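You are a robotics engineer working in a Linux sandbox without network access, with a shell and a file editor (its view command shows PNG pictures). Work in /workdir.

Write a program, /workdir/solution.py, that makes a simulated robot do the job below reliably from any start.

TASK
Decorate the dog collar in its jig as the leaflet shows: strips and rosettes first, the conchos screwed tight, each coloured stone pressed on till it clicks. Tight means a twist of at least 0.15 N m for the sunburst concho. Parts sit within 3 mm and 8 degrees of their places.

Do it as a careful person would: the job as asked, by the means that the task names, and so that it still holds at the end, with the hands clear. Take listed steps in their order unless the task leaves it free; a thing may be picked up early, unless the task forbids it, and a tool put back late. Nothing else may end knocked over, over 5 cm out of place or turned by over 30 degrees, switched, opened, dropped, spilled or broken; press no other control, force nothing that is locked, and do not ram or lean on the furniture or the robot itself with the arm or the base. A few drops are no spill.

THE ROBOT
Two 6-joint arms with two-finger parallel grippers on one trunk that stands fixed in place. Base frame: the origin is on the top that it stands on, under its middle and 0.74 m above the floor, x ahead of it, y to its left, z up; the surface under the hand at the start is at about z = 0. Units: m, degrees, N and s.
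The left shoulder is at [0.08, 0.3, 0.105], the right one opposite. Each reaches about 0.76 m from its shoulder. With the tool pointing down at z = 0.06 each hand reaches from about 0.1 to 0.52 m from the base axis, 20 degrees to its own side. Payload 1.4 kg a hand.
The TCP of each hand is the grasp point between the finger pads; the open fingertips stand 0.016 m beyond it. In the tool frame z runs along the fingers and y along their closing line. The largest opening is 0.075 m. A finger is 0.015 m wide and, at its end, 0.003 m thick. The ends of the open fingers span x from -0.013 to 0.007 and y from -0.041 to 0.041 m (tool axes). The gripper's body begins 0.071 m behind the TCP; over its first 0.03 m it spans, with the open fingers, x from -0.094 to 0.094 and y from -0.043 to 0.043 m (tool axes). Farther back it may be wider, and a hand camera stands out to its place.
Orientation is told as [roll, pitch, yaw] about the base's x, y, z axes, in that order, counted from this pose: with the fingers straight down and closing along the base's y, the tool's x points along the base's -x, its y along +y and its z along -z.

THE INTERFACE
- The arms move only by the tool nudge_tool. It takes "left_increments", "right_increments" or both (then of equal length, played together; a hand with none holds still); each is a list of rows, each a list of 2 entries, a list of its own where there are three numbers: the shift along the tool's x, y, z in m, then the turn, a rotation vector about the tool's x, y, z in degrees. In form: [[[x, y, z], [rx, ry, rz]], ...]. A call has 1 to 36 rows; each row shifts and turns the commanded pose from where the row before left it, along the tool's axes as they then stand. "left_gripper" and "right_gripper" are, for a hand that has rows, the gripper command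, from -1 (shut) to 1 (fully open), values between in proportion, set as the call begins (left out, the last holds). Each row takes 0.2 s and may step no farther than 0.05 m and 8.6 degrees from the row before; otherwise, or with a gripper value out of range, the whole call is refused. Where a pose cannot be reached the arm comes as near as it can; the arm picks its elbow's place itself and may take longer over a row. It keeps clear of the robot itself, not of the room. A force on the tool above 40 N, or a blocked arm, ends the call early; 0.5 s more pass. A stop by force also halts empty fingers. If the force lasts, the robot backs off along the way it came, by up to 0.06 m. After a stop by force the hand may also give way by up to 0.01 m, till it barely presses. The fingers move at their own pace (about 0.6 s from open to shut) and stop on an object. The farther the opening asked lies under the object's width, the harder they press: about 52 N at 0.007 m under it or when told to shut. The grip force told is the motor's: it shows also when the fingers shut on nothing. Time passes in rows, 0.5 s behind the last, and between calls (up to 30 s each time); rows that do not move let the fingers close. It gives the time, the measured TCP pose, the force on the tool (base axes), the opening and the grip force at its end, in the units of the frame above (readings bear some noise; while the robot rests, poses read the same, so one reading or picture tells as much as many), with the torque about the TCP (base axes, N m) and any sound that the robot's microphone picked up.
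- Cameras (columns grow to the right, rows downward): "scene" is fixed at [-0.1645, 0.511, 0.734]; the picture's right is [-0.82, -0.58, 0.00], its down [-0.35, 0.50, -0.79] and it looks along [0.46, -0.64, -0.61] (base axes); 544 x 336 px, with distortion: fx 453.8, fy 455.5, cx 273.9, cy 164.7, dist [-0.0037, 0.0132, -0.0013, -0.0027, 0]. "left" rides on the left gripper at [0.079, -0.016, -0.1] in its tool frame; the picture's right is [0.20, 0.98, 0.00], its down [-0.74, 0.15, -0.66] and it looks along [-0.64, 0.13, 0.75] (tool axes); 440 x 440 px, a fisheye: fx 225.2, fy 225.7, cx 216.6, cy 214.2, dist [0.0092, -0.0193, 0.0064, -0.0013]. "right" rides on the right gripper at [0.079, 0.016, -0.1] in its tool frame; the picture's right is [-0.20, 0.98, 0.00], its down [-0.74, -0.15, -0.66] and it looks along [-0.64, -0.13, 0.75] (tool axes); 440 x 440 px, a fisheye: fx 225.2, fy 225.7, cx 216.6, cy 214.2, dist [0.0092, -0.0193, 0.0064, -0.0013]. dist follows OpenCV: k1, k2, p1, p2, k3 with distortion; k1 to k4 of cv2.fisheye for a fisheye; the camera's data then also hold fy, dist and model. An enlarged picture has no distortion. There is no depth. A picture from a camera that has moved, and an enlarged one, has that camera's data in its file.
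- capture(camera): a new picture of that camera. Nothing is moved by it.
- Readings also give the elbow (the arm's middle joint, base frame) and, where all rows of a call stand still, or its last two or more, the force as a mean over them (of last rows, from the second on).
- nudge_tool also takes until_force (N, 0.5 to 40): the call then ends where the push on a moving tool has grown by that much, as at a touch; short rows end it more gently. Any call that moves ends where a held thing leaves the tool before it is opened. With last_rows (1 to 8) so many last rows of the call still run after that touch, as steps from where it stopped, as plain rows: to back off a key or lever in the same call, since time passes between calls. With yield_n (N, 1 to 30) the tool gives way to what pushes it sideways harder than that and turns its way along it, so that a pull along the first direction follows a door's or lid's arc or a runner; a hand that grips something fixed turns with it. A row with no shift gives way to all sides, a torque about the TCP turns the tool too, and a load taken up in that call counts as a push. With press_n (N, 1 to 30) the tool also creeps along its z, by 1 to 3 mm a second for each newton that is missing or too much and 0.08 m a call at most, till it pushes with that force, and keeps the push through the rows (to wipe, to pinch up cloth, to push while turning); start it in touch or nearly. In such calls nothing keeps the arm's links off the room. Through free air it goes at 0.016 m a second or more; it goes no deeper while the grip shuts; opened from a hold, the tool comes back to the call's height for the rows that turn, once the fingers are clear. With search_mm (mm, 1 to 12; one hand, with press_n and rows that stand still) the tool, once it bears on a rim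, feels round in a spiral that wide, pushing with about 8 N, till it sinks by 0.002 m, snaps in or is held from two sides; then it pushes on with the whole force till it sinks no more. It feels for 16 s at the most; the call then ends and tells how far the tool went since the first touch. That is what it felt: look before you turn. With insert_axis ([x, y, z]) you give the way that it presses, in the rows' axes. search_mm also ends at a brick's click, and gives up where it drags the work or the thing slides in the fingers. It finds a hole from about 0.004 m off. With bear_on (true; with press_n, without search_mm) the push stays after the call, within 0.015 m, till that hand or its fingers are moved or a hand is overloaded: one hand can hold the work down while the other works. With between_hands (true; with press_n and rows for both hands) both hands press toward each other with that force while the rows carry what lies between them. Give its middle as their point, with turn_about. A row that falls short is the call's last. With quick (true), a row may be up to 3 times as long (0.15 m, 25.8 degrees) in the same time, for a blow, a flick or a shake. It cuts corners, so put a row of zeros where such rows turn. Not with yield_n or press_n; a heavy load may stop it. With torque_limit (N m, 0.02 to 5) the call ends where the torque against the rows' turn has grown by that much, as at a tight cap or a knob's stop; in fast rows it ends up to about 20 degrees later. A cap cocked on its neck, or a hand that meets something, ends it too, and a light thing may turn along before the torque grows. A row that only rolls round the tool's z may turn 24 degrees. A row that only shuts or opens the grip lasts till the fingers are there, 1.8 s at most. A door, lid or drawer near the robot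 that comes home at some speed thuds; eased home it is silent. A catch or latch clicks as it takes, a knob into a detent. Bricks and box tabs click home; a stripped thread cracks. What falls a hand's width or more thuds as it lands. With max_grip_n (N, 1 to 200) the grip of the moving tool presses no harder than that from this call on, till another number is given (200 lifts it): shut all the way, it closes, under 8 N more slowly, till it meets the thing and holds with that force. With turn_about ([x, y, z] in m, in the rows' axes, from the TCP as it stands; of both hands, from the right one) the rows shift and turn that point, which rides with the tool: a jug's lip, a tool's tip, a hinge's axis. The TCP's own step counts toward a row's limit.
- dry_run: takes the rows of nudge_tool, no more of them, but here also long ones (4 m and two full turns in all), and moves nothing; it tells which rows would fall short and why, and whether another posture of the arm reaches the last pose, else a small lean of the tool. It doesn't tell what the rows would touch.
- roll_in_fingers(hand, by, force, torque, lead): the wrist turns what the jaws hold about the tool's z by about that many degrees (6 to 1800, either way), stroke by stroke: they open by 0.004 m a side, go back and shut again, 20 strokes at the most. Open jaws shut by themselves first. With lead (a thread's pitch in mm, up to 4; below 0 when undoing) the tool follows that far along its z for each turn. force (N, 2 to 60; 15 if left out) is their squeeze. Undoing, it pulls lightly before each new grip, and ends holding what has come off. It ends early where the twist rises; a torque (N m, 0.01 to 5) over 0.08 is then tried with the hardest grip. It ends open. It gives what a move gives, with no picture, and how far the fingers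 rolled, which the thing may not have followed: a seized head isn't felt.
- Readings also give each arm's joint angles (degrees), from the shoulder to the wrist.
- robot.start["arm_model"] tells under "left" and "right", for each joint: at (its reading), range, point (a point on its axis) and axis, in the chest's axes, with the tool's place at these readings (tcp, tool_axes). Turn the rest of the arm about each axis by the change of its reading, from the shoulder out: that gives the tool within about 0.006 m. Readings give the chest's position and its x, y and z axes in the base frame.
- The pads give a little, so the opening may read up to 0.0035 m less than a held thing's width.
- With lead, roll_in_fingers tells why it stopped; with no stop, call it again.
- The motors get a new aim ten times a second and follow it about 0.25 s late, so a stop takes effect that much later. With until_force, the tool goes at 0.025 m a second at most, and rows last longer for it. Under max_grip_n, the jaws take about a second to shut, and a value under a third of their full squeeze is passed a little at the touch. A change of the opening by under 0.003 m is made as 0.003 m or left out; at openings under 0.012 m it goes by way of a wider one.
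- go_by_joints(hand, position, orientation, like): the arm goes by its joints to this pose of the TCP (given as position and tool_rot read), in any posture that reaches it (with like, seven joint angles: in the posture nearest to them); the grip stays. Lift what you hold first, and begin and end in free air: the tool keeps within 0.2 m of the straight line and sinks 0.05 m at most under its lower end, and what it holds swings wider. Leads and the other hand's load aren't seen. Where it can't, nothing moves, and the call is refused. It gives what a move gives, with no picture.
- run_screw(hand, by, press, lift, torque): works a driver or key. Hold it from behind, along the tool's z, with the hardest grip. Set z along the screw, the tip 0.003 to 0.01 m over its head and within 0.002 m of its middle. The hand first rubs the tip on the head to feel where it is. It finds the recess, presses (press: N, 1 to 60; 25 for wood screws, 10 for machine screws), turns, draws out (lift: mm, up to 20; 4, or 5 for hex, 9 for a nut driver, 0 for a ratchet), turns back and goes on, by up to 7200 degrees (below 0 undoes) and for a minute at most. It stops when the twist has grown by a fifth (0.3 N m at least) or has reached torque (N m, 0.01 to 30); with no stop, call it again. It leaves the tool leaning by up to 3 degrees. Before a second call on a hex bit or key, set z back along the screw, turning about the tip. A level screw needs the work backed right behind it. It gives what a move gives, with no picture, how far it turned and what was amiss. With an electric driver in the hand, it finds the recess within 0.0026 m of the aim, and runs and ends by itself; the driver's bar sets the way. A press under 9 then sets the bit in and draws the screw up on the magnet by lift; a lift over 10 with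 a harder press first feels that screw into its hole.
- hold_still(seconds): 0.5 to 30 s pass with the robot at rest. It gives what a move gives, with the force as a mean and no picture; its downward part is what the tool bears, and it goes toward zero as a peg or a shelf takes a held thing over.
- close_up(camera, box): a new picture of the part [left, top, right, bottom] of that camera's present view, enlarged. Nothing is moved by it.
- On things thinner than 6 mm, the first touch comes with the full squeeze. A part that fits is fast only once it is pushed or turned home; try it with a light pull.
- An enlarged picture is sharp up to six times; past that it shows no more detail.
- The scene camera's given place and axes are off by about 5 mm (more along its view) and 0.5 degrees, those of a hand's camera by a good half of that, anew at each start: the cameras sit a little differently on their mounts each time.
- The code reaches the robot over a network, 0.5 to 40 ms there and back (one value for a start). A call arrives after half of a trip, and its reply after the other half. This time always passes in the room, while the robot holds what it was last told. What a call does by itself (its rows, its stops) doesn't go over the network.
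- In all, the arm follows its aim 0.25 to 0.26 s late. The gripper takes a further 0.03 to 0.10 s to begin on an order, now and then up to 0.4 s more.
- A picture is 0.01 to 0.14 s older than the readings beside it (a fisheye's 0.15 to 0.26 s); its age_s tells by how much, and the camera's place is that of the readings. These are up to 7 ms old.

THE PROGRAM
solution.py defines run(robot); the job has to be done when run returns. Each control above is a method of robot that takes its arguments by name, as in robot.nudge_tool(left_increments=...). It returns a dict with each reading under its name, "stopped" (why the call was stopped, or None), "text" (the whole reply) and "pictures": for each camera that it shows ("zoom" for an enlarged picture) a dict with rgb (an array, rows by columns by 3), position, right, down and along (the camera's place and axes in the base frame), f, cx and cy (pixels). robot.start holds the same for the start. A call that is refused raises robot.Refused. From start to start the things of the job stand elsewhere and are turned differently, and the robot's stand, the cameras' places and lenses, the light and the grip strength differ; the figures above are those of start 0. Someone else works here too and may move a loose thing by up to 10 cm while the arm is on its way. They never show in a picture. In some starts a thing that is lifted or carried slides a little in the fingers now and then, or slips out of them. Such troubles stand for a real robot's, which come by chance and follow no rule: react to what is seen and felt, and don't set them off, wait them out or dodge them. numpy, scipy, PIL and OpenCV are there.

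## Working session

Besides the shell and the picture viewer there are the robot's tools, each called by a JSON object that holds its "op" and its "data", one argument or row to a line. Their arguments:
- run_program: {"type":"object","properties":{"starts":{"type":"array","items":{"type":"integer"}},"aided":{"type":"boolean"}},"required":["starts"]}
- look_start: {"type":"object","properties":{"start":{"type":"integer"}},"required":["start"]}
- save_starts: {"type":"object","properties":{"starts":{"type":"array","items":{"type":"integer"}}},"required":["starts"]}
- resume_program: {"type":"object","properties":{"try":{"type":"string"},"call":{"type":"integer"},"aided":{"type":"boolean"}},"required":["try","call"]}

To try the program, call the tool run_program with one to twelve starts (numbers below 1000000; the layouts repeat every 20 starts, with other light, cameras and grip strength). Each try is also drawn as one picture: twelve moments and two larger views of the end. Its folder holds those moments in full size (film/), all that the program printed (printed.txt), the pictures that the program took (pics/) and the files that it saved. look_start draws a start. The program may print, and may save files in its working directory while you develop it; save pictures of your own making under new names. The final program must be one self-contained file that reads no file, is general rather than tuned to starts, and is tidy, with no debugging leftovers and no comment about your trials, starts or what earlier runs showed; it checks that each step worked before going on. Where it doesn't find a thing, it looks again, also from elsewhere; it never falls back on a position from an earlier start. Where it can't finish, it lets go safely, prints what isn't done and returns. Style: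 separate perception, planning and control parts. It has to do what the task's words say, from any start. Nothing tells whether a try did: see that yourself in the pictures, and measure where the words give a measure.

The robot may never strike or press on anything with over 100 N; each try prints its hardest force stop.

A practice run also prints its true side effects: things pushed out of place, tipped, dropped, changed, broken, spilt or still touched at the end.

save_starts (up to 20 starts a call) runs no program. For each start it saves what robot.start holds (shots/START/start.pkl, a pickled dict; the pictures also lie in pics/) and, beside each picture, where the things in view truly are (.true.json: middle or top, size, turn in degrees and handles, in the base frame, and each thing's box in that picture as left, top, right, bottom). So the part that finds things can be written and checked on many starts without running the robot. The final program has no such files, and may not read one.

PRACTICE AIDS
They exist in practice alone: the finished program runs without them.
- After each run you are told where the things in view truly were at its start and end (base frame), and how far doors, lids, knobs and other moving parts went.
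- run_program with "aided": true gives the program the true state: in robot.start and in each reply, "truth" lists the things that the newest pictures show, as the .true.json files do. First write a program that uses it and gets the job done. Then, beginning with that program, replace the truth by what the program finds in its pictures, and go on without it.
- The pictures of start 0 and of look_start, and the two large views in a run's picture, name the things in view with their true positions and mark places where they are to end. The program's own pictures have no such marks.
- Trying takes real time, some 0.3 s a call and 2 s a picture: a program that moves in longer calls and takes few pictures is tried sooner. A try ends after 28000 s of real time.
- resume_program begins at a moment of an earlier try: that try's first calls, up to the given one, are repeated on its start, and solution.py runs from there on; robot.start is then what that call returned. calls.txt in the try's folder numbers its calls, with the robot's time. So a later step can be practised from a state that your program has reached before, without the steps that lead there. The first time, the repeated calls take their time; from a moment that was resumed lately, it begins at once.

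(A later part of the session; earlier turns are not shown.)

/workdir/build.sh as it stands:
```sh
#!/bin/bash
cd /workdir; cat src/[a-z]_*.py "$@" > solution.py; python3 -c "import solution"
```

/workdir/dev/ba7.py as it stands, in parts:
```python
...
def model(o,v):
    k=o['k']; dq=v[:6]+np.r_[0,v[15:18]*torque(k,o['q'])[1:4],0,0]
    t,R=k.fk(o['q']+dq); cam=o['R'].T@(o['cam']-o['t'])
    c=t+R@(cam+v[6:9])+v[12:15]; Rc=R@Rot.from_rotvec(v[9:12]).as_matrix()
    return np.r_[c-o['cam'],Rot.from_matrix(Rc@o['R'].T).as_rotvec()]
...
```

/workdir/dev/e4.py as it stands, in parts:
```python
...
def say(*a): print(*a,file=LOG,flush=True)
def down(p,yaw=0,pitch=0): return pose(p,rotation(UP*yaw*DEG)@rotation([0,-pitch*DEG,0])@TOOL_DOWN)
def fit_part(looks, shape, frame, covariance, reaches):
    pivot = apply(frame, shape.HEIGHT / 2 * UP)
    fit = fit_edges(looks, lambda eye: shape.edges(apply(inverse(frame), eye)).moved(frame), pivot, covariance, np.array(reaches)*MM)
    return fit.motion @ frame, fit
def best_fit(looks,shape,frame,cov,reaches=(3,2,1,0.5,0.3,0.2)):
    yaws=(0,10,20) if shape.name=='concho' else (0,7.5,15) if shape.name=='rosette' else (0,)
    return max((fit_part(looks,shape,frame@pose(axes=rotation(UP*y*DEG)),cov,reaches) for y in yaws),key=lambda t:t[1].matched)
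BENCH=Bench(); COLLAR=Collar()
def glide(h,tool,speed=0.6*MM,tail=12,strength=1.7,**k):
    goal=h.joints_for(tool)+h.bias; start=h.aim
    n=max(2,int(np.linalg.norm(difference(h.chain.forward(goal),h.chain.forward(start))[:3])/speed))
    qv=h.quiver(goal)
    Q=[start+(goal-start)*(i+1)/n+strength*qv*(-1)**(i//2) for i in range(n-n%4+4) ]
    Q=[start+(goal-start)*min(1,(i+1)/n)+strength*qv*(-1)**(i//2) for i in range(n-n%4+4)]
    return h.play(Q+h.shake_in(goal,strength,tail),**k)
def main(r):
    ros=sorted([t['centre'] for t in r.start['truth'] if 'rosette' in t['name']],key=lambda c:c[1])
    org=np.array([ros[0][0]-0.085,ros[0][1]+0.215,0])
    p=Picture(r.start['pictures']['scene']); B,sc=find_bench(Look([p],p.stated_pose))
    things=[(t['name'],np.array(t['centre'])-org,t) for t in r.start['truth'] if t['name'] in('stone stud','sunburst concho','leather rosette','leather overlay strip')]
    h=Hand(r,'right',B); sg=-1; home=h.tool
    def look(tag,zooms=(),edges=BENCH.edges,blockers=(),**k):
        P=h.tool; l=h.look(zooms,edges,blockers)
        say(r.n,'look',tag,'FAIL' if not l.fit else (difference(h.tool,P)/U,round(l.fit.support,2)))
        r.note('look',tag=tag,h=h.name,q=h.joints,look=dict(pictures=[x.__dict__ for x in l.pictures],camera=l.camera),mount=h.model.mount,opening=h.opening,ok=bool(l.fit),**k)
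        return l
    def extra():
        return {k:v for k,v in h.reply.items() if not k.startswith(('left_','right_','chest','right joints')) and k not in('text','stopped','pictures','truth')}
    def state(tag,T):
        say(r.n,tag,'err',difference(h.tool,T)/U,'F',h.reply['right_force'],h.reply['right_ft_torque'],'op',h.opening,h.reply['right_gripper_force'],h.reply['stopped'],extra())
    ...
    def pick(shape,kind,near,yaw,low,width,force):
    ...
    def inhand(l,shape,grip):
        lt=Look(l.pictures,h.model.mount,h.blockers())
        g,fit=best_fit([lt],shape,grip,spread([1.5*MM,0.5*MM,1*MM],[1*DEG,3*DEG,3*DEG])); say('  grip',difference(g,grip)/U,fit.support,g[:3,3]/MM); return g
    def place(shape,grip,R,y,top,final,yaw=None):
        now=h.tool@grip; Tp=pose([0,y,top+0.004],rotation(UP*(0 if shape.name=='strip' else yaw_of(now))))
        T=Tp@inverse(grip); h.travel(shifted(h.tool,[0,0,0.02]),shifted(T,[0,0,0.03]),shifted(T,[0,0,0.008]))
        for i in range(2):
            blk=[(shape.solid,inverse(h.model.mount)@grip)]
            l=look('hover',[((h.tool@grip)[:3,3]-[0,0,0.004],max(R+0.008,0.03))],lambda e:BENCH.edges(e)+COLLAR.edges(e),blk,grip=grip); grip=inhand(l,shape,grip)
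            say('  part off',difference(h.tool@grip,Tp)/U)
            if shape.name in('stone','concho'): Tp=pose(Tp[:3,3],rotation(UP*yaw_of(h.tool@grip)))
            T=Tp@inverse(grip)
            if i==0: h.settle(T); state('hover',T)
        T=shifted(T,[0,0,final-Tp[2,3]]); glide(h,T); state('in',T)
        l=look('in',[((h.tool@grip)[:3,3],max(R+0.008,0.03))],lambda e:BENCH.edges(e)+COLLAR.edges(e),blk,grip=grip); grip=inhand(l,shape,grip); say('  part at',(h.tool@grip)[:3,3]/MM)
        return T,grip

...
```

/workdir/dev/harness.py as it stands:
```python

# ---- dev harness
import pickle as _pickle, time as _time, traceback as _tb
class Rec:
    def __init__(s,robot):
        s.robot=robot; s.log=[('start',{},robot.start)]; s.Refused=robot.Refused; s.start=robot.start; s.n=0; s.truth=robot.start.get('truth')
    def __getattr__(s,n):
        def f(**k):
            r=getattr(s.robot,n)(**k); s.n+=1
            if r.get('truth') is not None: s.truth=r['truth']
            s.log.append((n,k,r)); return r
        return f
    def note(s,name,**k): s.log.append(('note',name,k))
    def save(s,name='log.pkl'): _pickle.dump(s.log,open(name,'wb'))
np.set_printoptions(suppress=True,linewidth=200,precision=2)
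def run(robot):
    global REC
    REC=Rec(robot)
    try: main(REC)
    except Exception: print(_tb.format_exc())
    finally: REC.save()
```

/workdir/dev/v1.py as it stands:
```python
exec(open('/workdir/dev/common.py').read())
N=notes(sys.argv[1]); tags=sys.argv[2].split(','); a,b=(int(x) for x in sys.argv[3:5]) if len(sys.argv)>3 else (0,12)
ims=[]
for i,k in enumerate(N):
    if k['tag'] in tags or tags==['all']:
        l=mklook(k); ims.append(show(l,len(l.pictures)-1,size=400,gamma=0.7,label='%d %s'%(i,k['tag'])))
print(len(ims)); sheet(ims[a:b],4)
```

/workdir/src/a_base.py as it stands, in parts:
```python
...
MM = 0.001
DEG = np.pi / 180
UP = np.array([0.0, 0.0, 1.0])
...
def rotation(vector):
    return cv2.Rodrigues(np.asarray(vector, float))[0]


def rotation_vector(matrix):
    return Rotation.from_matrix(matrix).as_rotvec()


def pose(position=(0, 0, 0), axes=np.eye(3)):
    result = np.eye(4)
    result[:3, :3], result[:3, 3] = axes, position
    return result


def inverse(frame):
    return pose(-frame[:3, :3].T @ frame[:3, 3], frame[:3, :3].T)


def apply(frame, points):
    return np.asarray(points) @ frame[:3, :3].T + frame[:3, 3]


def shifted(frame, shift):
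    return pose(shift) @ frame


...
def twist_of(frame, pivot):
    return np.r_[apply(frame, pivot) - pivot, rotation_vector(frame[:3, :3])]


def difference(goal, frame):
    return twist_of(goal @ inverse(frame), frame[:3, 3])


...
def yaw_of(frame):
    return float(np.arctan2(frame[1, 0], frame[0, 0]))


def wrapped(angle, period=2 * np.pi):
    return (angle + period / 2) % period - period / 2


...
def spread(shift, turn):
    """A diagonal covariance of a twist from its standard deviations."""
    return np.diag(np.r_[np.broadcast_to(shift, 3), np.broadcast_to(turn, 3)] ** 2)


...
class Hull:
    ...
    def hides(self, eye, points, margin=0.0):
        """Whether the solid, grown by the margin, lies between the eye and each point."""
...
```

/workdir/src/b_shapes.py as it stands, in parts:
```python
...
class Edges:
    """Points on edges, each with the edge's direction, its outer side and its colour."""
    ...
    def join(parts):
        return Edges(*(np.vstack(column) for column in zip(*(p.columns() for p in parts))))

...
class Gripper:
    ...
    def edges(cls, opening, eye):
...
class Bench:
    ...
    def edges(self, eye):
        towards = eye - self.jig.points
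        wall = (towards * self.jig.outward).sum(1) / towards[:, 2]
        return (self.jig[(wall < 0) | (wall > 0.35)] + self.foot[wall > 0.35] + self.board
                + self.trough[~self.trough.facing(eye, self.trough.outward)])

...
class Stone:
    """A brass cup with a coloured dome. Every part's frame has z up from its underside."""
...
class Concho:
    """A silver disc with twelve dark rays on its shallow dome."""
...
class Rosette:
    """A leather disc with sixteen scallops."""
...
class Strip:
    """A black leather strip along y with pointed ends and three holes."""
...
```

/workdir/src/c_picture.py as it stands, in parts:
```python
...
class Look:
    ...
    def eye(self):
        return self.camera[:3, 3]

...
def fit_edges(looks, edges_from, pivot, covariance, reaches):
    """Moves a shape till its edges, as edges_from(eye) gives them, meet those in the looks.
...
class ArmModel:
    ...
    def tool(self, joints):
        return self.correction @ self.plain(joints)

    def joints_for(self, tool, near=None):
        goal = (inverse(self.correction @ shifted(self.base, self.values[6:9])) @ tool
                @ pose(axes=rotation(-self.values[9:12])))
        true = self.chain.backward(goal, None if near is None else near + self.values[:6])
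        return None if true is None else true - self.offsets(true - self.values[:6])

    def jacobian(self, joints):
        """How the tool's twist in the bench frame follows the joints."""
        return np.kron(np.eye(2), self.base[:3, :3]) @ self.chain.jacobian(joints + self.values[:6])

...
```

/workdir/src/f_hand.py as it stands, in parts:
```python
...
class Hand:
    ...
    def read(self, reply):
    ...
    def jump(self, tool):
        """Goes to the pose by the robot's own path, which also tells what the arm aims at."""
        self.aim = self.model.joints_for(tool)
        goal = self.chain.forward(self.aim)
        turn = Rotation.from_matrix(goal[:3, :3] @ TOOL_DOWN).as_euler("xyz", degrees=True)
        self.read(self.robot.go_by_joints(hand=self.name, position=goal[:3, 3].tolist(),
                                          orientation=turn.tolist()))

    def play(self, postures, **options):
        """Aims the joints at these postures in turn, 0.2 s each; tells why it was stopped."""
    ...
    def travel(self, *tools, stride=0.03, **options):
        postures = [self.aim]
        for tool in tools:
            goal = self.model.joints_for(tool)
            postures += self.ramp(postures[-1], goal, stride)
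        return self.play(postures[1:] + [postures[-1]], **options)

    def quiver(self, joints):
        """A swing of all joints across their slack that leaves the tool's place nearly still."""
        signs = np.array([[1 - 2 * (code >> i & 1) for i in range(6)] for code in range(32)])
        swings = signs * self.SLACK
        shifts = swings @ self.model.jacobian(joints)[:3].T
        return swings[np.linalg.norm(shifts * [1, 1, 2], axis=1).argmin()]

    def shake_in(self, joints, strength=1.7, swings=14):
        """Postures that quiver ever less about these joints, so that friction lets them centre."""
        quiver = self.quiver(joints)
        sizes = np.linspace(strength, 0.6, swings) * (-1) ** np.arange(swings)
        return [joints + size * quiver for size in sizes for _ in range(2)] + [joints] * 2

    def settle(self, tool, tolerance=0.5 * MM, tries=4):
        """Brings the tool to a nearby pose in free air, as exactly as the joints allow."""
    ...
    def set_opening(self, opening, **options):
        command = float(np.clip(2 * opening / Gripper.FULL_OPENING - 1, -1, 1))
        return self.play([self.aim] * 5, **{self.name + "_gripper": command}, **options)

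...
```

```bash
cd /workdir; cat runs/012_start20/verbose.txt runs/012_start2/verbose.txt | sed 's/array//g; s/  */ /g' | cut -c1-200; python3 dev/v1.py '012_*' hover,in,after,stroke 0 16
```

```text
3 look survey (([-13.53, 3.63, 0.02, 1.39, -0.81, -4.06]), 0.9)
5 look fingers (([-0.16, -2.4 , 0.75, -0.68, 0.16, -0.3 ]), 0.87)
mount True
8 look fingers (([ 4.42, -0.33, 1.07, -0.15, 0.22, 0.09]), 0.87)
11 look over (([ 0.07, -0.55, -0.42, 0.6 , 0.17, 0.21]), 0.9)
 part [ 0.58 -0.23 -0.24 0.06 -0.09 22.49] 0.9777777777777777
13 pre err [-0.5 -0.57 0.48 0.05 0.12 0.03] F [0.5, -0.7, 0.0] [-0.02, -0.02, -0.01] op 0.048 0.0 None {'time': 22.8}
15 look pre (([ 0.5 , 0.28, -0.01, -0.07, 0.01, 0.02]), 0.89)
 part [ 0.14 0.09 0.15 -0.04 -0.16 0.07] 0.9888888888888889
17 down err [-1.26 -0.86 -0.8 -0.01 0.03 -0.15] F [-0.1, 1.1, 0.9] [-0.03, 0.01, -0.03] op 0.048 0.0 None {'time': 31.7}
19 shut err [-0.97 -0.37 -0.49 0.09 0.03 -0.05] F [-0.2, -0.4, -0.3] [0.05, -0.02, -0.01] op 0.0352 9.8 None {'time': 35.3}
20 lift err [-2.22 -0.99 23.75 0.15 0.74 -0.15] F [-1.0, -0.4, -1.2] [0.01, -0.04, -0.02] op 0.0352 9.5 None {'time': 37.9}
23 look hover (([-0.14, -0.39, -2.92, -0.93, -0.07, -0.11]), 0.57)
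 grip [ -0.16 -0.49 0.16 -0.09 -0.44 -22.55] 0.8717948717948718 [-1.14 -0.14 15.18]
 part off [-0.54 1. 8.63 -0.01 -0.43 22.55]
27 hover err [-0.83 -0.37 0.31 0.05 -0.06 -0.06] F [-1.1, -0.9, -1.3] [0.01, 0.0, 0.02] op 0.0352 9.6 None {'time': 69.8}
29 look hover (([ 0.34, -0.67, -0.07, 0.37, -0.31, 0.07]), 0.5)
 grip [ 0.29 0.03 -0.39 0.24 0.51 0.14] 0.8589743589743589 [-0.85 -0.11 14.79]
 part off [-0.65 -0.79 0.63 0.4 0.2 -0.12]
31 in err [ 0.46 -0.14 0.37 0.05 -0.21 0.08] F [-0.9, -0.5, -0.5] [0.02, -0.02, 0.0] op 0.0352 9.5 None {'time': 81.3}
33 look in (([-0.05, 0.56, 0.21, -0.05, 0.01, -0.04]), 0.5)
 grip [ 0.18 0.07 -0.34 -0.17 -0.56 -0.16] 0.8205128205128205 [-0.67 -0.05 14.45]
 part at [ 0.32 0.55 16.22]
37 look after (([ 0.36, -0.22, -1.59, -0.06, -0.22, 0.08]), 0.89)
40 look over (([-0.1 , 1.91, 1.94, -0.07, -0.02, 0.08]), 0.85)
 part [ 0.18 0.33 0.11 0.19 -0.38 -5.42] 0.8571428571428571
42 pre err [-0.12 -1.93 0.43 -0.21 0.15 0.15] F [-1.9, 0.0, 0.7] [0.0, -0.03, -0.01] op 0.0372 0.2 None {'time': 105.5}
44 look pre (([-0.54, -0.84, 0.41, -0.16, -0.23, -0.33]), 0.84)
 part [ 0.1 -0.06 0.14 -0.05 -0.33 0.02] 0.7797619047619048
46 down err [-0.68 -1.59 0.71 0.04 -0.17 -0.1 ] F [-1.5, 0.9, -0.2] [0.03, -0.03, -0.01] op 0.0372 0.1 None {'time': 116.0}
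48 shut err [-0.87 -2.08 0.71 0.04 -0.17 -0.2 ] F [-0.7, 0.1, 0.4] [0.0, 0.05, -0.01] op 0.0256 36.3 None {'time': 119.3}
49 lift err [ 0.02 -1.82 25.78 0.43 0.7 -0.02] F [0.0, -0.8, -2.0] [-0.01, -0.05, 0.0] op 0.0256 36.3 None {'time': 121.8}
52 look hover (([-0.77, 0.63, -0.27, -0.7 , 0.32, 0.17]), 0.49)
 grip [ 0.99 -1.4 0.05 -0.09 -0.19 -0.44] 0.6666666666666666 [-0.75 -0. 19.78]
 part off [ 1.98 -2.75 13.35 -0.3 -0.15 0.49]
55 hover err [-0.17 0.02 0.29 0.02 0.07 -0.03] F [-0.2, -0.6, -0.2] [0.05, -0.02, 0.0] op 0.0256 35.6 None {'time': 147.2}
57 look hover (([-0.56, 12.7 , -0.64, -0.02, 0.12, 0.01]), 0.45)
 grip [-0.08 0.05 0.13 -0.35 -0.05 -0.33] 0.6802721088435374 [-0.83 0.05 19.91]
 part off [-0.77 12.81 -0.48 0.33 0.33 0.31]
59 in err [-1.39 2.81 3.98 0.87 -0.06 0.07] F [-0.2, 0.4, 3.3] [0.07, -0.01, -0.01] op 0.0256 35.8 None {'time': 160.2}
61 look in FAIL
 grip [ 0.04 0.04 -0.24 -0. -0.89 -0.01] 0.7006802721088435 [-0.79 0.09 19.67]
 part at [-1.42 3.13 21.22]
J [ 52.1 3.15 121.43 55.24 90.12 17.68]
clockwise sense 1.0
 turn 48 lag [ 0.35 0.5 0.32 -1.24 -0.23 1.13] F [0.7, -0.1, 2.4] [-0.11, 0.02, 0.03] 0.0256 {'time': 162.7}
 turn 78 lag [ 0.15 0.6 -0.14 -0.44 -0.35 0.23] F [0.4, 1.0, 0.2] [-0.03, 0.04, 0.02] 0.0256 {'time': 164.3}
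66 look stroke FAIL
 concho [ 0. 0. 21.05 -0.01 -0.01 -0.88] 0.0 tool [-1.43 42.4 38.28]
3 look survey (([ 6.53, -3.57, 0.1 , 1.35, 2.4 , -5.38]), 1.0)
5 look fingers (([-1.88, -2. , -0.42, -0.41, 0.33, 0.04]), 0.99)
mount True
8 look fingers (([-0.48, -1.79, 1.65, -0.11, 0.14, 0.17]), 1.0)
11 look over (([-0.67, 1.47, 0.84, 0.31, 0.12, 0.3 ]), 1.0)
 part [ 0.53 -0.27 -0.31 0.13 -0.04 0.01] 0.9775280898876404
13 pre err [-0.65 -0.63 -0.86 0.05 0.03 0.14] F [-0.6, 0.8, 0.0] [-0.03, -0.01, 0.04] op 0.048 0.2 None {'time': 21.9}
15 look pre (([ 1.19, -0.71, -0.62, -0.05, 0.09, -0.17]), 0.95)
 part [-0.02 0.38 0.53 0.07 -0.12 0.09] 1.0
17 down err [-0.13 0.49 -0.36 0.07 0.13 -0.13] F [-0.2, -0.7, 0.7] [0.0, -0.01, 0.0] op 0.048 0.1 None {'time': 30.7}
19 shut err [-0.02 0.3 -0.36 0.08 0.13 -0.13] F [-0.2, 0.1, 0.5] [-0.02, 0.0, 0.03] op 0.0351 13.8 None {'time': 34.3}
20 lift err [-1.35 -0.47 24.13 -0.11 1.02 -0.23] F [0.7, -0.2, -1.7] [0.0, -0.04, -0.02] op 0.0351 13.4 None {'time': 36.7}
23 look hover (([ 2.69, -0.83, -2.51, -0.6 , -0.05, -0.14]), 0.55)
 grip [-0.17 0.19 -0.24 -0.41 -0.54 -0.07] 0.8961038961038961 [-0.22 -0.13 14.88]
 part off [ 4.89 0.04 12.42 0.67 -0.87 0.05]
24 hover err [-0.31 -0.01 0.04 0.08 -0.03 0. ] F [0.3, 0.2, -0.5] [0.01, -0.02, 0.0] op 0.0351 13.4 None {'time': 47.5}
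26 look hover (([-0.14, 0.47, -0.23, 0.05, -0.06, 0.11]), 0.52)
 grip [ 0.28 0.02 -0.26 0.03 0.85 0.06] 0.948051948051948 [ 0.06 -0.11 14.62]
 part off [-0.71 0.52 0.08 0.11 0.75 0.04]
28 in err [-0.84 0.97 6.53 0.43 0.17 -0.02] F [0.9, 1.0, 4.1] [-0.1, 0.03, -0.02] op 0.0351 13.6 None {'time': 58.8}
30 look in (([-0.83, -0.24, 0.32, -0.07, 0.16, 0.02]), 0.6)
 grip [ 0.03 -0.04 -0.03 0.13 -0.42 0.03] 0.922077922077922 [ 0.08 -0.15 14.59]
 part at [-1.78 0.79 22.18]
34 look after (([ 0.79, 1.18, -1.61, 0.03, -0.33, -0.01]), 0.97)
37 look over (([-1.89, 0.21, 2.62, -0.46, 0. , 0.14]), 0.95)
 part [ 0.21 0.23 0.36 0.18 -0.34 -7.83] 0.8571428571428571
39 pre err [-0.4 -0.83 0.27 -0.1 -0.1 -0.02] F [-1.7, -1.3, -0.4] [-0.02, 0.01, 0.02] op 0.0371 0.0 None {'time': 79.9}
41 look pre (([ 1.12, -1.39, -0.06, -0.04, 0.17, -0.26]), 0.94)
 part [-0.16 0.24 0.31 0.05 -0.05 0.1 ] 0.7797619047619048
43 down err [ 0.85 -1.55 0.39 -0.02 -0.09 -0.09] F [-0.9, -0.4, -1.0] [0.02, 0.03, 0.07] op 0.0371 0.1 None {'time': 90.3}
45 shut err [ 1.35 -1.26 0.35 0.03 -0.17 -0.09] F [-0.3, -1.4, 0.5] [-0.02, -0.02, 0.01] op 0.0257 35.6 None {'time': 93.7}
46 lift err [-1.17 -3.13 21.55 -0.53 0.64 -0.09] F [-0.2, 0.5, -2.3] [0.03, -0.04, 0.01] op 0.0257 35.6 None {'time': 96.0}
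49 look hover (([ 0.31, -0.02, -0.94, -0.09, 0.09, 0.06]), 0.53)
 grip [ 0.54 -1.83 -0.6 0.06 0.13 -0.16] 0.7551020408163265 [ 1.14 -0.04 18.72]
 part off [ 3.81 -3.29 10.38 -0.04 0.03 0.17]
51 hover err [-0.02 0.09 -0.23 0.04 -0.03 -0.08] F [-0.1, -0.7, -0.5] [0.01, -0.03, 0.0] op 0.0257 35.5 None {'time': 112.6}
53 look hover (([-0.25, 0.57, -0.35, 0.03, -0.14, 0.13]), 0.53)
 grip [ 0.17 0.07 -0.29 0.1 0.11 -0.03] 0.7482993197278912 [ 1.3 0.03 18.43]
 part off [-0.39 0.66 -0.28 -0.07 -0.12 0.07]
55 in err [-0.29 0.89 8.33 0.79 -0.13 0.04] F [0.5, -0.9, 3.4] [0.0, 0.03, 0.03] op 0.0257 35.4 None {'time': 124.1}
57 look in (([-0.2 , -0.46, 0.47, -0.02, 0.12, -0.08]), 0.54)
 grip [ 0.08 -0.01 -0.05 0. 0.13 -0.02] 0.7755102040816326 [ 1.38 0.02 18.38]
 part at [-0.56 0.64 25.84]
J [ 53.22 18.47 102.59 55.22 90.44 18.5 ]
clockwise sense 1.0
 turn 48 lag [ 0.14 0.57 0.31 -0.61 -0.41 0.51] F [-1.3, -0.4, 1.1] [-0.03, 0.03, 0.04] 0.0257 {'time': 126.5}
 turn 78 lag [ 0.26 0.43 -0.28 -2.26 -0.32 1.16] F [-1.6, -1.4, 1.3] [-0.07, 0.02, 0.01] 0.0257 {'time': 128.0}
62 look stroke FAIL
 concho [-0.02 -0.02 25.12 -0.07 -0.17 9.34] 0.09 tool [-4.03 32.19 39.04]
16
```

View /workdir/pics/m1.png

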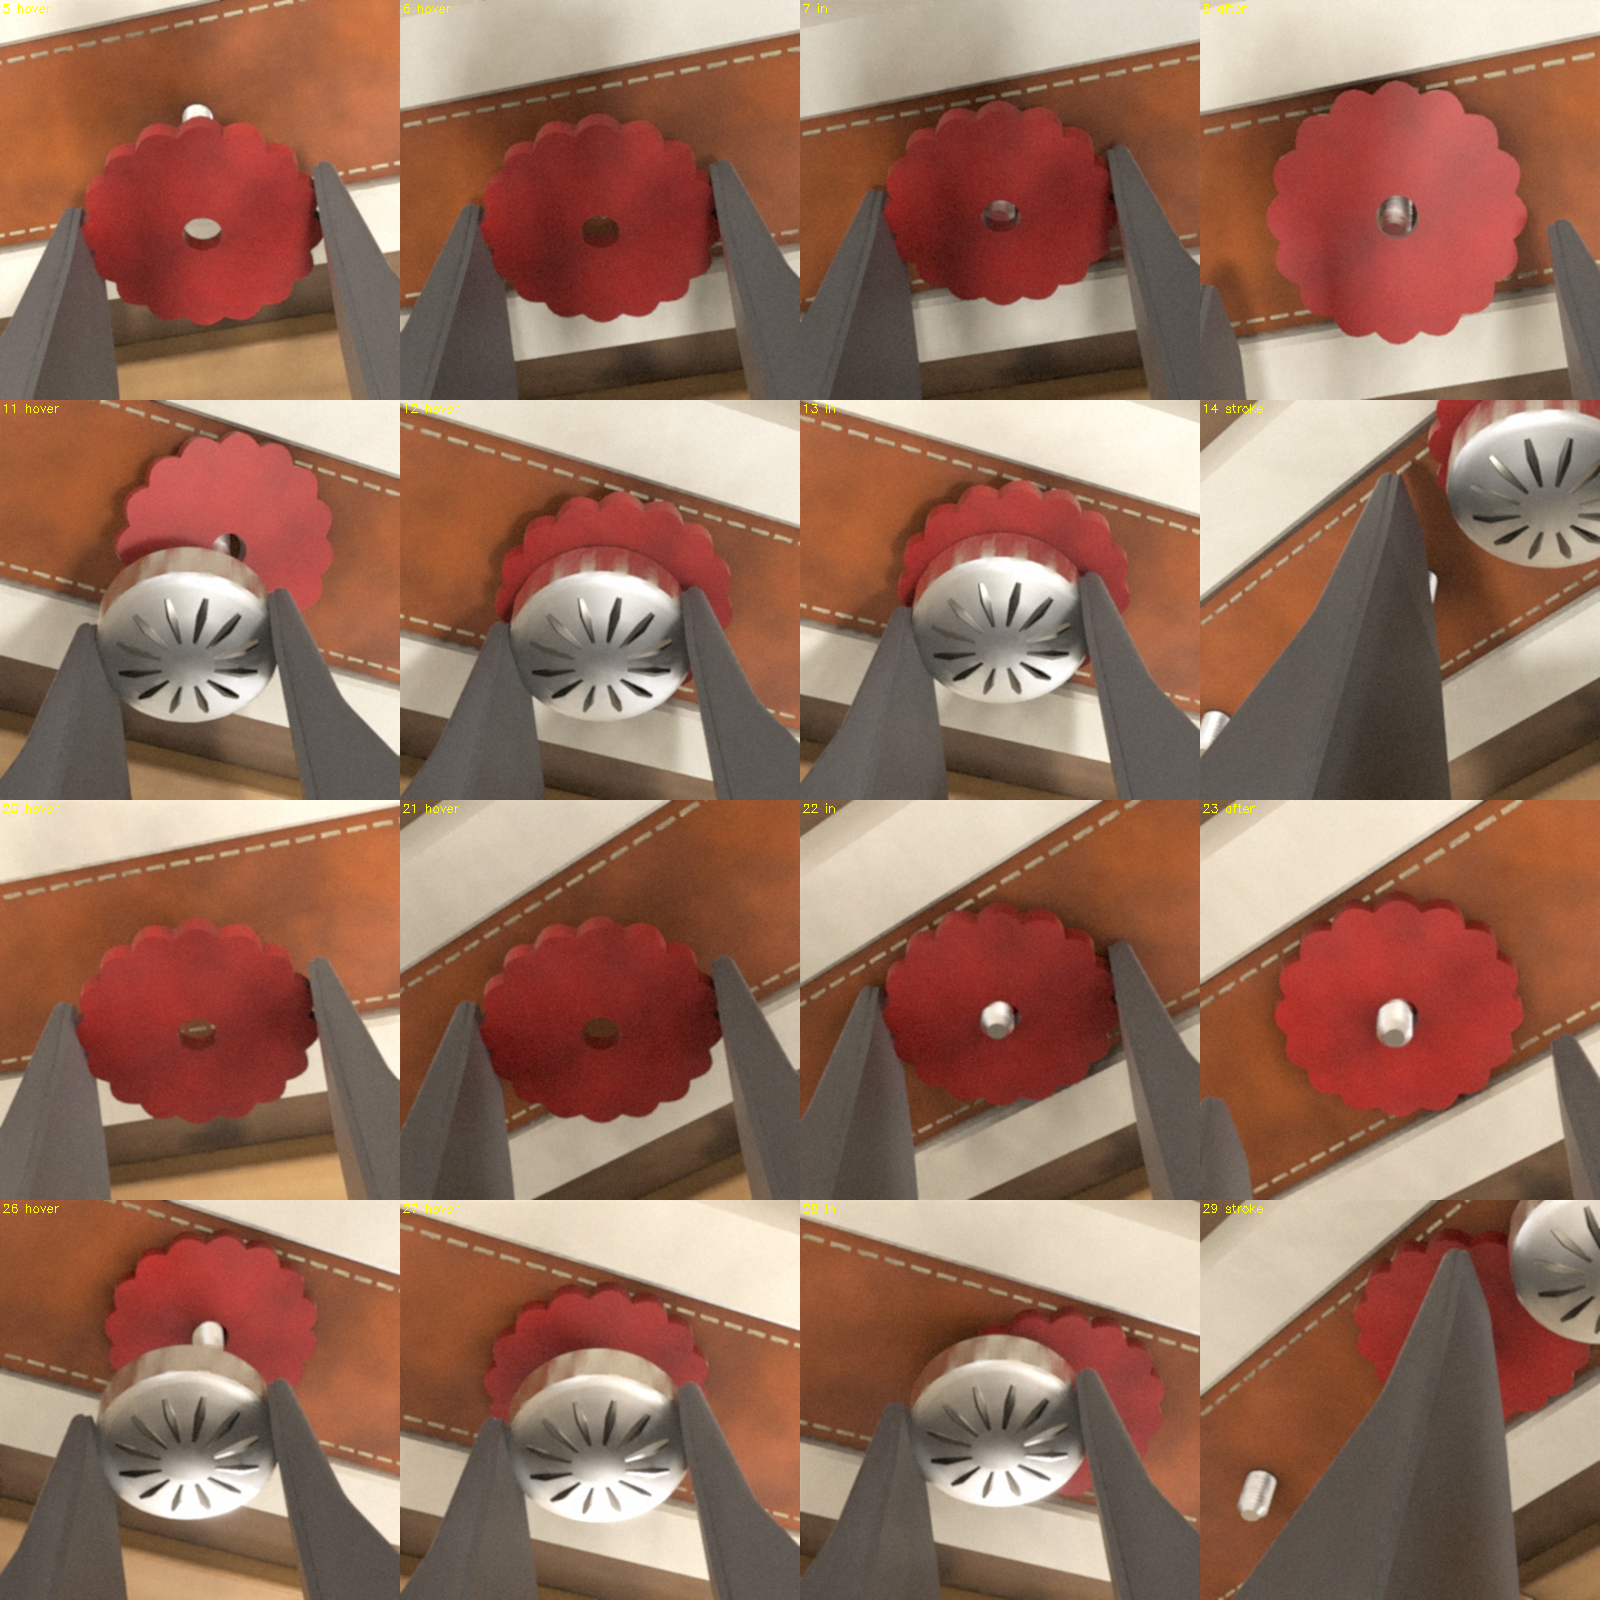

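```bash
cd /workdir; python3 - <<'E'
s=open('dev/e4.py').read()
a=s.index("    def place("); 
head=s[:a].replace("def look(tag,zooms=(),edges=BENCH.edges,","def look(tag,zooms=(),edges=landmarks,").replace("def main(r):","""PLACED=[]
def unhid(e,eye):
    for s,F in PLACED:
        I=inverse(F); e=e[~s.solid.hides(apply(I,eye),apply(I,e.points),0.2*MM)]
    return e
def pins(eye): return unhid(Edges.join([p.edges(eye) for p in COLLAR.pins]),eye)
def landmarks(eye): return BENCH.edges(eye)+pins(eye)
def follow(h,tools,lead=0.8,**k):
    Q=[h.aim]
    for T in tools: Q.append(h.joints_for(T,Q[-1]))
    Q=np.array(Q[1:]); V=np.gradient(Q,axis=0)
    Q=Q+lead*h.SLACK*np.clip(V/(0.1*DEG),-1,1)
    return h.play(list(Q)+[Q[-1]],**k)
def swirl(h,tool,radius,rows=48,strength=1.7):
    goal=h.joints_for(tool)+h.bias; start=h.aim; qv=h.quiver(goal); Ji=np.linalg.inv(h.model.jacobian(goal)); Q=[]
    for i in range(rows):
        u=(i+1)/rows; rr=radius*np.sin(np.pi*u**1.5)**.7 if u<1 else 0; a=2*np.pi*i/14
        Q.append(start+(goal-start)*min(1,4*u)+Ji@np.r_[rr*np.cos(a),rr*np.sin(a),0,0,0,0]+strength*qv*(-1)**(i//2))
    return h.play(Q+h.shake_in(goal,strength,10))
def main(r):""")
head=head.replace("return max((fit_part(looks,shape,frame@pose(axes=rotation(UP*y*DEG)),cov,reaches) for y in yaws),key=lambda t:t[1].matched)",
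"""F,fit=max((fit_part(looks,shape,frame@pose(axes=rotation(UP*y*DEG)),cov,reaches) for y in yaws),key=lambda t:t[1].matched)
    if shape.period: d=yaw_of(inverse(frame)@F); F=F@pose(axes=rotation(UP*(wrapped(d,shape.period)-d)))
    return F,fit""")
body='''
    def collar(l,y):
        st=COLLAR.stitches; st=st[abs(st.points[:,1]-y)<0.05]
        fit=fit_edges([l],lambda eye:unhid(st,eye)+pins(eye),np.array([0,y,0.0143]),spread(1*MM,0.4*DEG),np.array([1,0.6,0.4,0.3,0.2])*MM)
        say('  collar',twist_of(fit.motion,np.array([0,y,0.0143]))/U,fit.matched,fit.in_view); return fit.motion
    def place(shape,grip,R,y,top,final,yaw=None):
        def sight(tag):
            nonlocal grip
            blk=[(shape.solid,inverse(h.model.mount)@grip)]
            l=look(tag,[((h.tool@grip)[:3,3]-[0,0,0.004],max(R+0.008,0.033))],blockers=blk,grip=grip); grip=inhand(l,shape,grip); C=collar(l,y)
            now=inverse(C)@h.tool@grip; say('  PART at',(now[:3,3]-[0,y,0])/MM,rotation_vector(now[:3,:3])/DEG); return C,now[:3,3]-[0,y,0]
        def goal(C,z): return C@pose([0,y,z],rotation(UP*(0 if shape.name=='strip' else yaw_of(h.tool@grip))))@inverse(grip)
        T=goal(np.eye(4),top); h.travel(shifted(h.tool,[0,0,0.02]),shifted(T,[0,0,0.035]),shifted(T,[0,0,0.015]))
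        C,at=sight('hover'); T=goal(C,top+0.0025); h.settle(T,tries=3); state('hover',T)
        C,at=sight('hover'); T=goal(C,top-0.004); glide(h,T); state('in',T)
        for i in range(4):
            C,at=sight('in')
            if at[2]<top-0.0015: break
            T=goal(C,top-0.003); swirl(h,T,(1.5+i)*MM); state('swirl',T)
        T=goal(C,final); glide(h,T); state('home',T); sight('home')
        return T,grip,C
    def leave(width,y,R):
        h.set_opening(width+0.006); h.travel(shifted(h.tool,[0,0,0.03]),stride=0.005); return look('after',[(np.array([0,y,0.017]),R+0.01)])
    s,g,R=pick(Rosette('red'),'rosette',[0.085,-0.215],0,-0.0005,0.0366,15); place(s,g,R,0,0.0228,0.0153); PLACED.append((s,pose([0,0,0.0143]))); leave(0.0366,0,R)
    def flat(kind):
        c=[t for t in things if kind in t[0] and t[2]['tilt']<2 and 0.064<t[1][0]<0.13 or kind in t[0] and t[2]['tilt']<2 and t[1][1]<-0.3 and t[1][0]<0.15]
        return min(c,key=lambda t:np.linalg.norm(t[1][:2]+org[:2]-[0.2,-0.25]))[1][:2]
    s,g,R=pick(Concho(),'concho',flat('concho'),110,0.003,0.027,40); T,g,C=place(s,g,R,0,0.0228,0.0170)
    part=h.tool@g; say('J',h.aim/DEG); PLACED.append((s,pose([0,0,0.018])))
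    def at(yaw,z): return C@down([0,0,z+0.019],yaw)
    def see(tag):
        nonlocal part,C
        l=look(tag,[(np.array([0,0,0.02]),0.033)]); C=collar(l,0)
        part,fit=best_fit([l],s,pose([0,0,part[2,3]]),spread([0.2*MM,0.2*MM,1.5*MM],[1*DEG,1*DEG,8*DEG]).copy()); part=inverse(C)@part; say('  concho',twist_of(part,np.zeros(3))/U,round(fit.support,2),'tool',h.tool[:3,3]/MM)
    tight=False; z=part[2,3]
    for stroke in range(8):
        for a in (110,65,20,-25):
            follow(h,[at(b,z-0.0007) for b in np.linspace(a,a-45,7)]); lag=(h.aim-h.joints)/DEG
            say('   turn',a-45,'lag',lag,'err',difference(h.tool,at(a-45,z))[:3]/MM,'F',h.reply['right_force'],h.reply['right_ft_torque'],h.opening,extra())
            if lag[5]>1.8: tight=True; break
        h.set_opening(0.037); see('stroke'); z=part[2,3]
        if tight: break
        follow(h,[at(b,z+0.002) for b in np.linspace(-70,110,24)]); state('back',at(110,z+0.002))
        h.settle(at(110,z),tries=1); state('regrip',at(110,z)); h.set_opening(0,max_grip_n=20); h.play([h.aim]*3)
    leave(0.031,0,R); h.jump(h.tool)
    s,g,R=pick(Strip(),'strip',[0.15,-0.19],90,0,0.0257,15); place(s,g,R,-0.128,0.0222,0.0148); PLACED.append((s,pose([0,-0.128,0.0143]))); leave(0.0257,-0.128,R)
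    s,g,R=pick(Stone('red'),'stone',flat('stone'),0,0.002,0.016,200); T,g,C=place(s,g,R,-0.128,0.0222,0.0175)
    base=h.aim.copy()
    for f in (4,8,12,16,20,25,30,36):
        h.play([base+h.model.jacobian(h.joints).T@np.r_[0,0,-f,0,0,0]/h.STIFFNESS]*3); state('press %d'%f,T)
        if f in(8,20,36):
            l=look('pressed',[(np.array([0,-0.128,0.02]),0.033)]); g=inhand(l,s,g); say('  part at',(inverse(collar(l,-0.128))@h.tool@g)[:3,3]/MM)
    h.play([base]*3); state('relax',T)
    leave(0.016,-0.128,R)
'''
open('dev/e5.py','w').write(head+body)
E
./build.sh dev/e5.py dev/harness.py
```

```text
(no output)
```

{"op": "run_program", "data": {
  "starts": [20,2],
  "aided": true
}}

```text
start 20: the program ran to its end; ended at 535 s after 236 calls; force stops 0; side effects: none; picture: runs/013_start20/film.png
truly, at the start (base frame, m): leather overlay strip middle [0.34, 0.042, 0.018], turned -87.0 degrees; leather overlay strip middle [0.346, -0.282, 0.018], turned -90.0 degrees; leather rosette middle [0.275, -0.025, 0.018], turned -90.0 degrees; leather rosette middle [0.275, -0.315, 0.018], turned -90.0 degrees; leather rosette middle [0.275, 0.095, 0.018], turned -90.0 degrees; sunburst concho middle [0.257, 0.239, 0.005], turned 98.0 degrees; sunburst concho middle [0.235, -0.425, 0.005], turned -144.0 degrees; sunburst concho middle [0.255, -0.162, 0.013], turned 159.0 degrees; stone stud middle [0.309, -0.374, 0.006], turned -79.0 degrees; stone stud middle [0.384, -0.301, 0.006], turned -111.0 degrees; stone stud middle [0.285, -0.231, 0.014], turned -171.0 degrees; stone stud middle [0.398, -0.194, 0.006], turned -45.0 degrees; stone stud middle [0.39, -0.012, 0.006], turned 142.0 degrees; stone stud middle [0.315, 0.143, 0.01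], turned 160.0 degrees; knurled pommel nut middle [0.315, 0.305, 0.011], turned 90.0 degrees; steel butt ring middle [0.32, 0.38, 0.005], turned -90.0 degrees
truly, at the end (base frame, m): leather overlay strip middle [0.34, 0.042, 0.018], turned -87.0 degrees; leather overlay strip middle [0.19, -0.226, 0.015], turned -90.0 degrees; leather rosette middle [0.275, -0.025, 0.018], turned -90.0 degrees; leather rosette middle [0.19, -0.099, 0.015], turned -90.0 degrees; leather rosette middle [0.275, 0.095, 0.018], turned -90.0 degrees; sunburst concho middle [0.257, 0.239, 0.005], turned 98.0 degrees; sunburst concho middle [0.235, -0.425, 0.005], turned -144.0 degrees; sunburst concho middle [0.189, -0.099, 0.022], turned 158.0 degrees; stone stud middle [0.309, -0.374, 0.006], turned -79.0 degrees; stone stud middle [0.384, -0.301, 0.006], turned -111.0 degrees; stone stud middle [0.189, -0.227, 0.023], turned -168.0 degrees; stone stud middle [0.398, -0.194, 0.006], turned -45.0 degrees; stone stud middle [0.39, -0.012, 0.006], turned 142.0 degrees; stone stud middle [0.315, 0.143, 0.01], turned 160.0 degrees; dog collar middle [0.189, -0.111, 0.015], turned -90.0 degrees; knurled pommel nut middle [0.315, 0.305, 0.011], turned 90.0 degrees

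start 2: the program ran to its end; ended at 527 s after 235 calls; force stops 0; side effects: none; picture: runs/013_start2/film.png
truly, at the start (base frame, m): leather overlay strip middle [0.383, 0.051, 0.014], turned -82.0 degrees; leather overlay strip middle [0.379, -0.234, 0.018], turned -83.0 degrees; leather rosette middle [0.325, 0.025, 0.018], turned -90.0 degrees; leather rosette middle [0.325, -0.265, 0.018], turned -90.0 degrees; leather rosette middle [0.325, 0.145, 0.018], turned -90.0 degrees; sunburst concho middle [0.333, 0.258, 0.005], turned -148.0 degrees; sunburst concho middle [0.341, -0.075, 0.013], turned -30.0 degrees; sunburst concho middle [0.336, -0.14, 0.013], turned -87.0 degrees; stone stud middle [0.289, -0.219, 0.006], turned 2.0 degrees; stone stud middle [0.36, -0.031, 0.014], turned -167.0 degrees; stone stud middle [0.453, 0.016, 0.006], turned -134.0 degrees; stone stud middle [0.46, 0.156, 0.006], turned 47.0 degrees; stone stud middle [0.445, -0.225, 0.006], turned -60.0 degrees; stone stud middle [0.344, -0.339, 0.006], turned 151.0 degrees; knurled pommel nut middle [0.365, 0.355, 0.011], turned 90.0 degrees; leather handle ring middle [0.29, 0.375, 0.007], turned -90.0 degrees
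truly, at the end (base frame, m): leather overlay strip middle [0.383, 0.051, 0.014], turned -82.0 degrees; leather overlay strip middle [0.241, -0.178, 0.015], turned -90.0 degrees; leather rosette middle [0.325, 0.025, 0.018], turned -90.0 degrees; leather rosette middle [0.239, -0.049, 0.015], turned -90.0 degrees; leather rosette middle [0.325, 0.145, 0.018], turned -90.0 degrees; sunburst concho middle [0.333, 0.258, 0.005], turned -148.0 degrees; sunburst concho middle [0.341, -0.075, 0.013], turned -30.0 degrees; sunburst concho middle [0.24, -0.05, 0.022], turned -83.0 degrees; stone stud middle [0.36, -0.031, 0.014], turned -167.0 degrees; stone stud middle [0.453, 0.016, 0.006], turned -134.0 degrees; stone stud middle [0.46, 0.156, 0.006], turned 47.0 degrees; stone stud middle [0.445, -0.225, 0.006], turned -60.0 degrees; stone stud middle [0.24, -0.178, 0.023], turned 152.0 degrees; dog collar middle [0.24, -0.062, 0.015], turned -90.0 degrees; knurled pommel nut middle [0.365, 0.355, 0.011], turned 90.0 degrees; leather handle ring middle [0.29, 0.375, 0.007], turned -90.0 degrees
```

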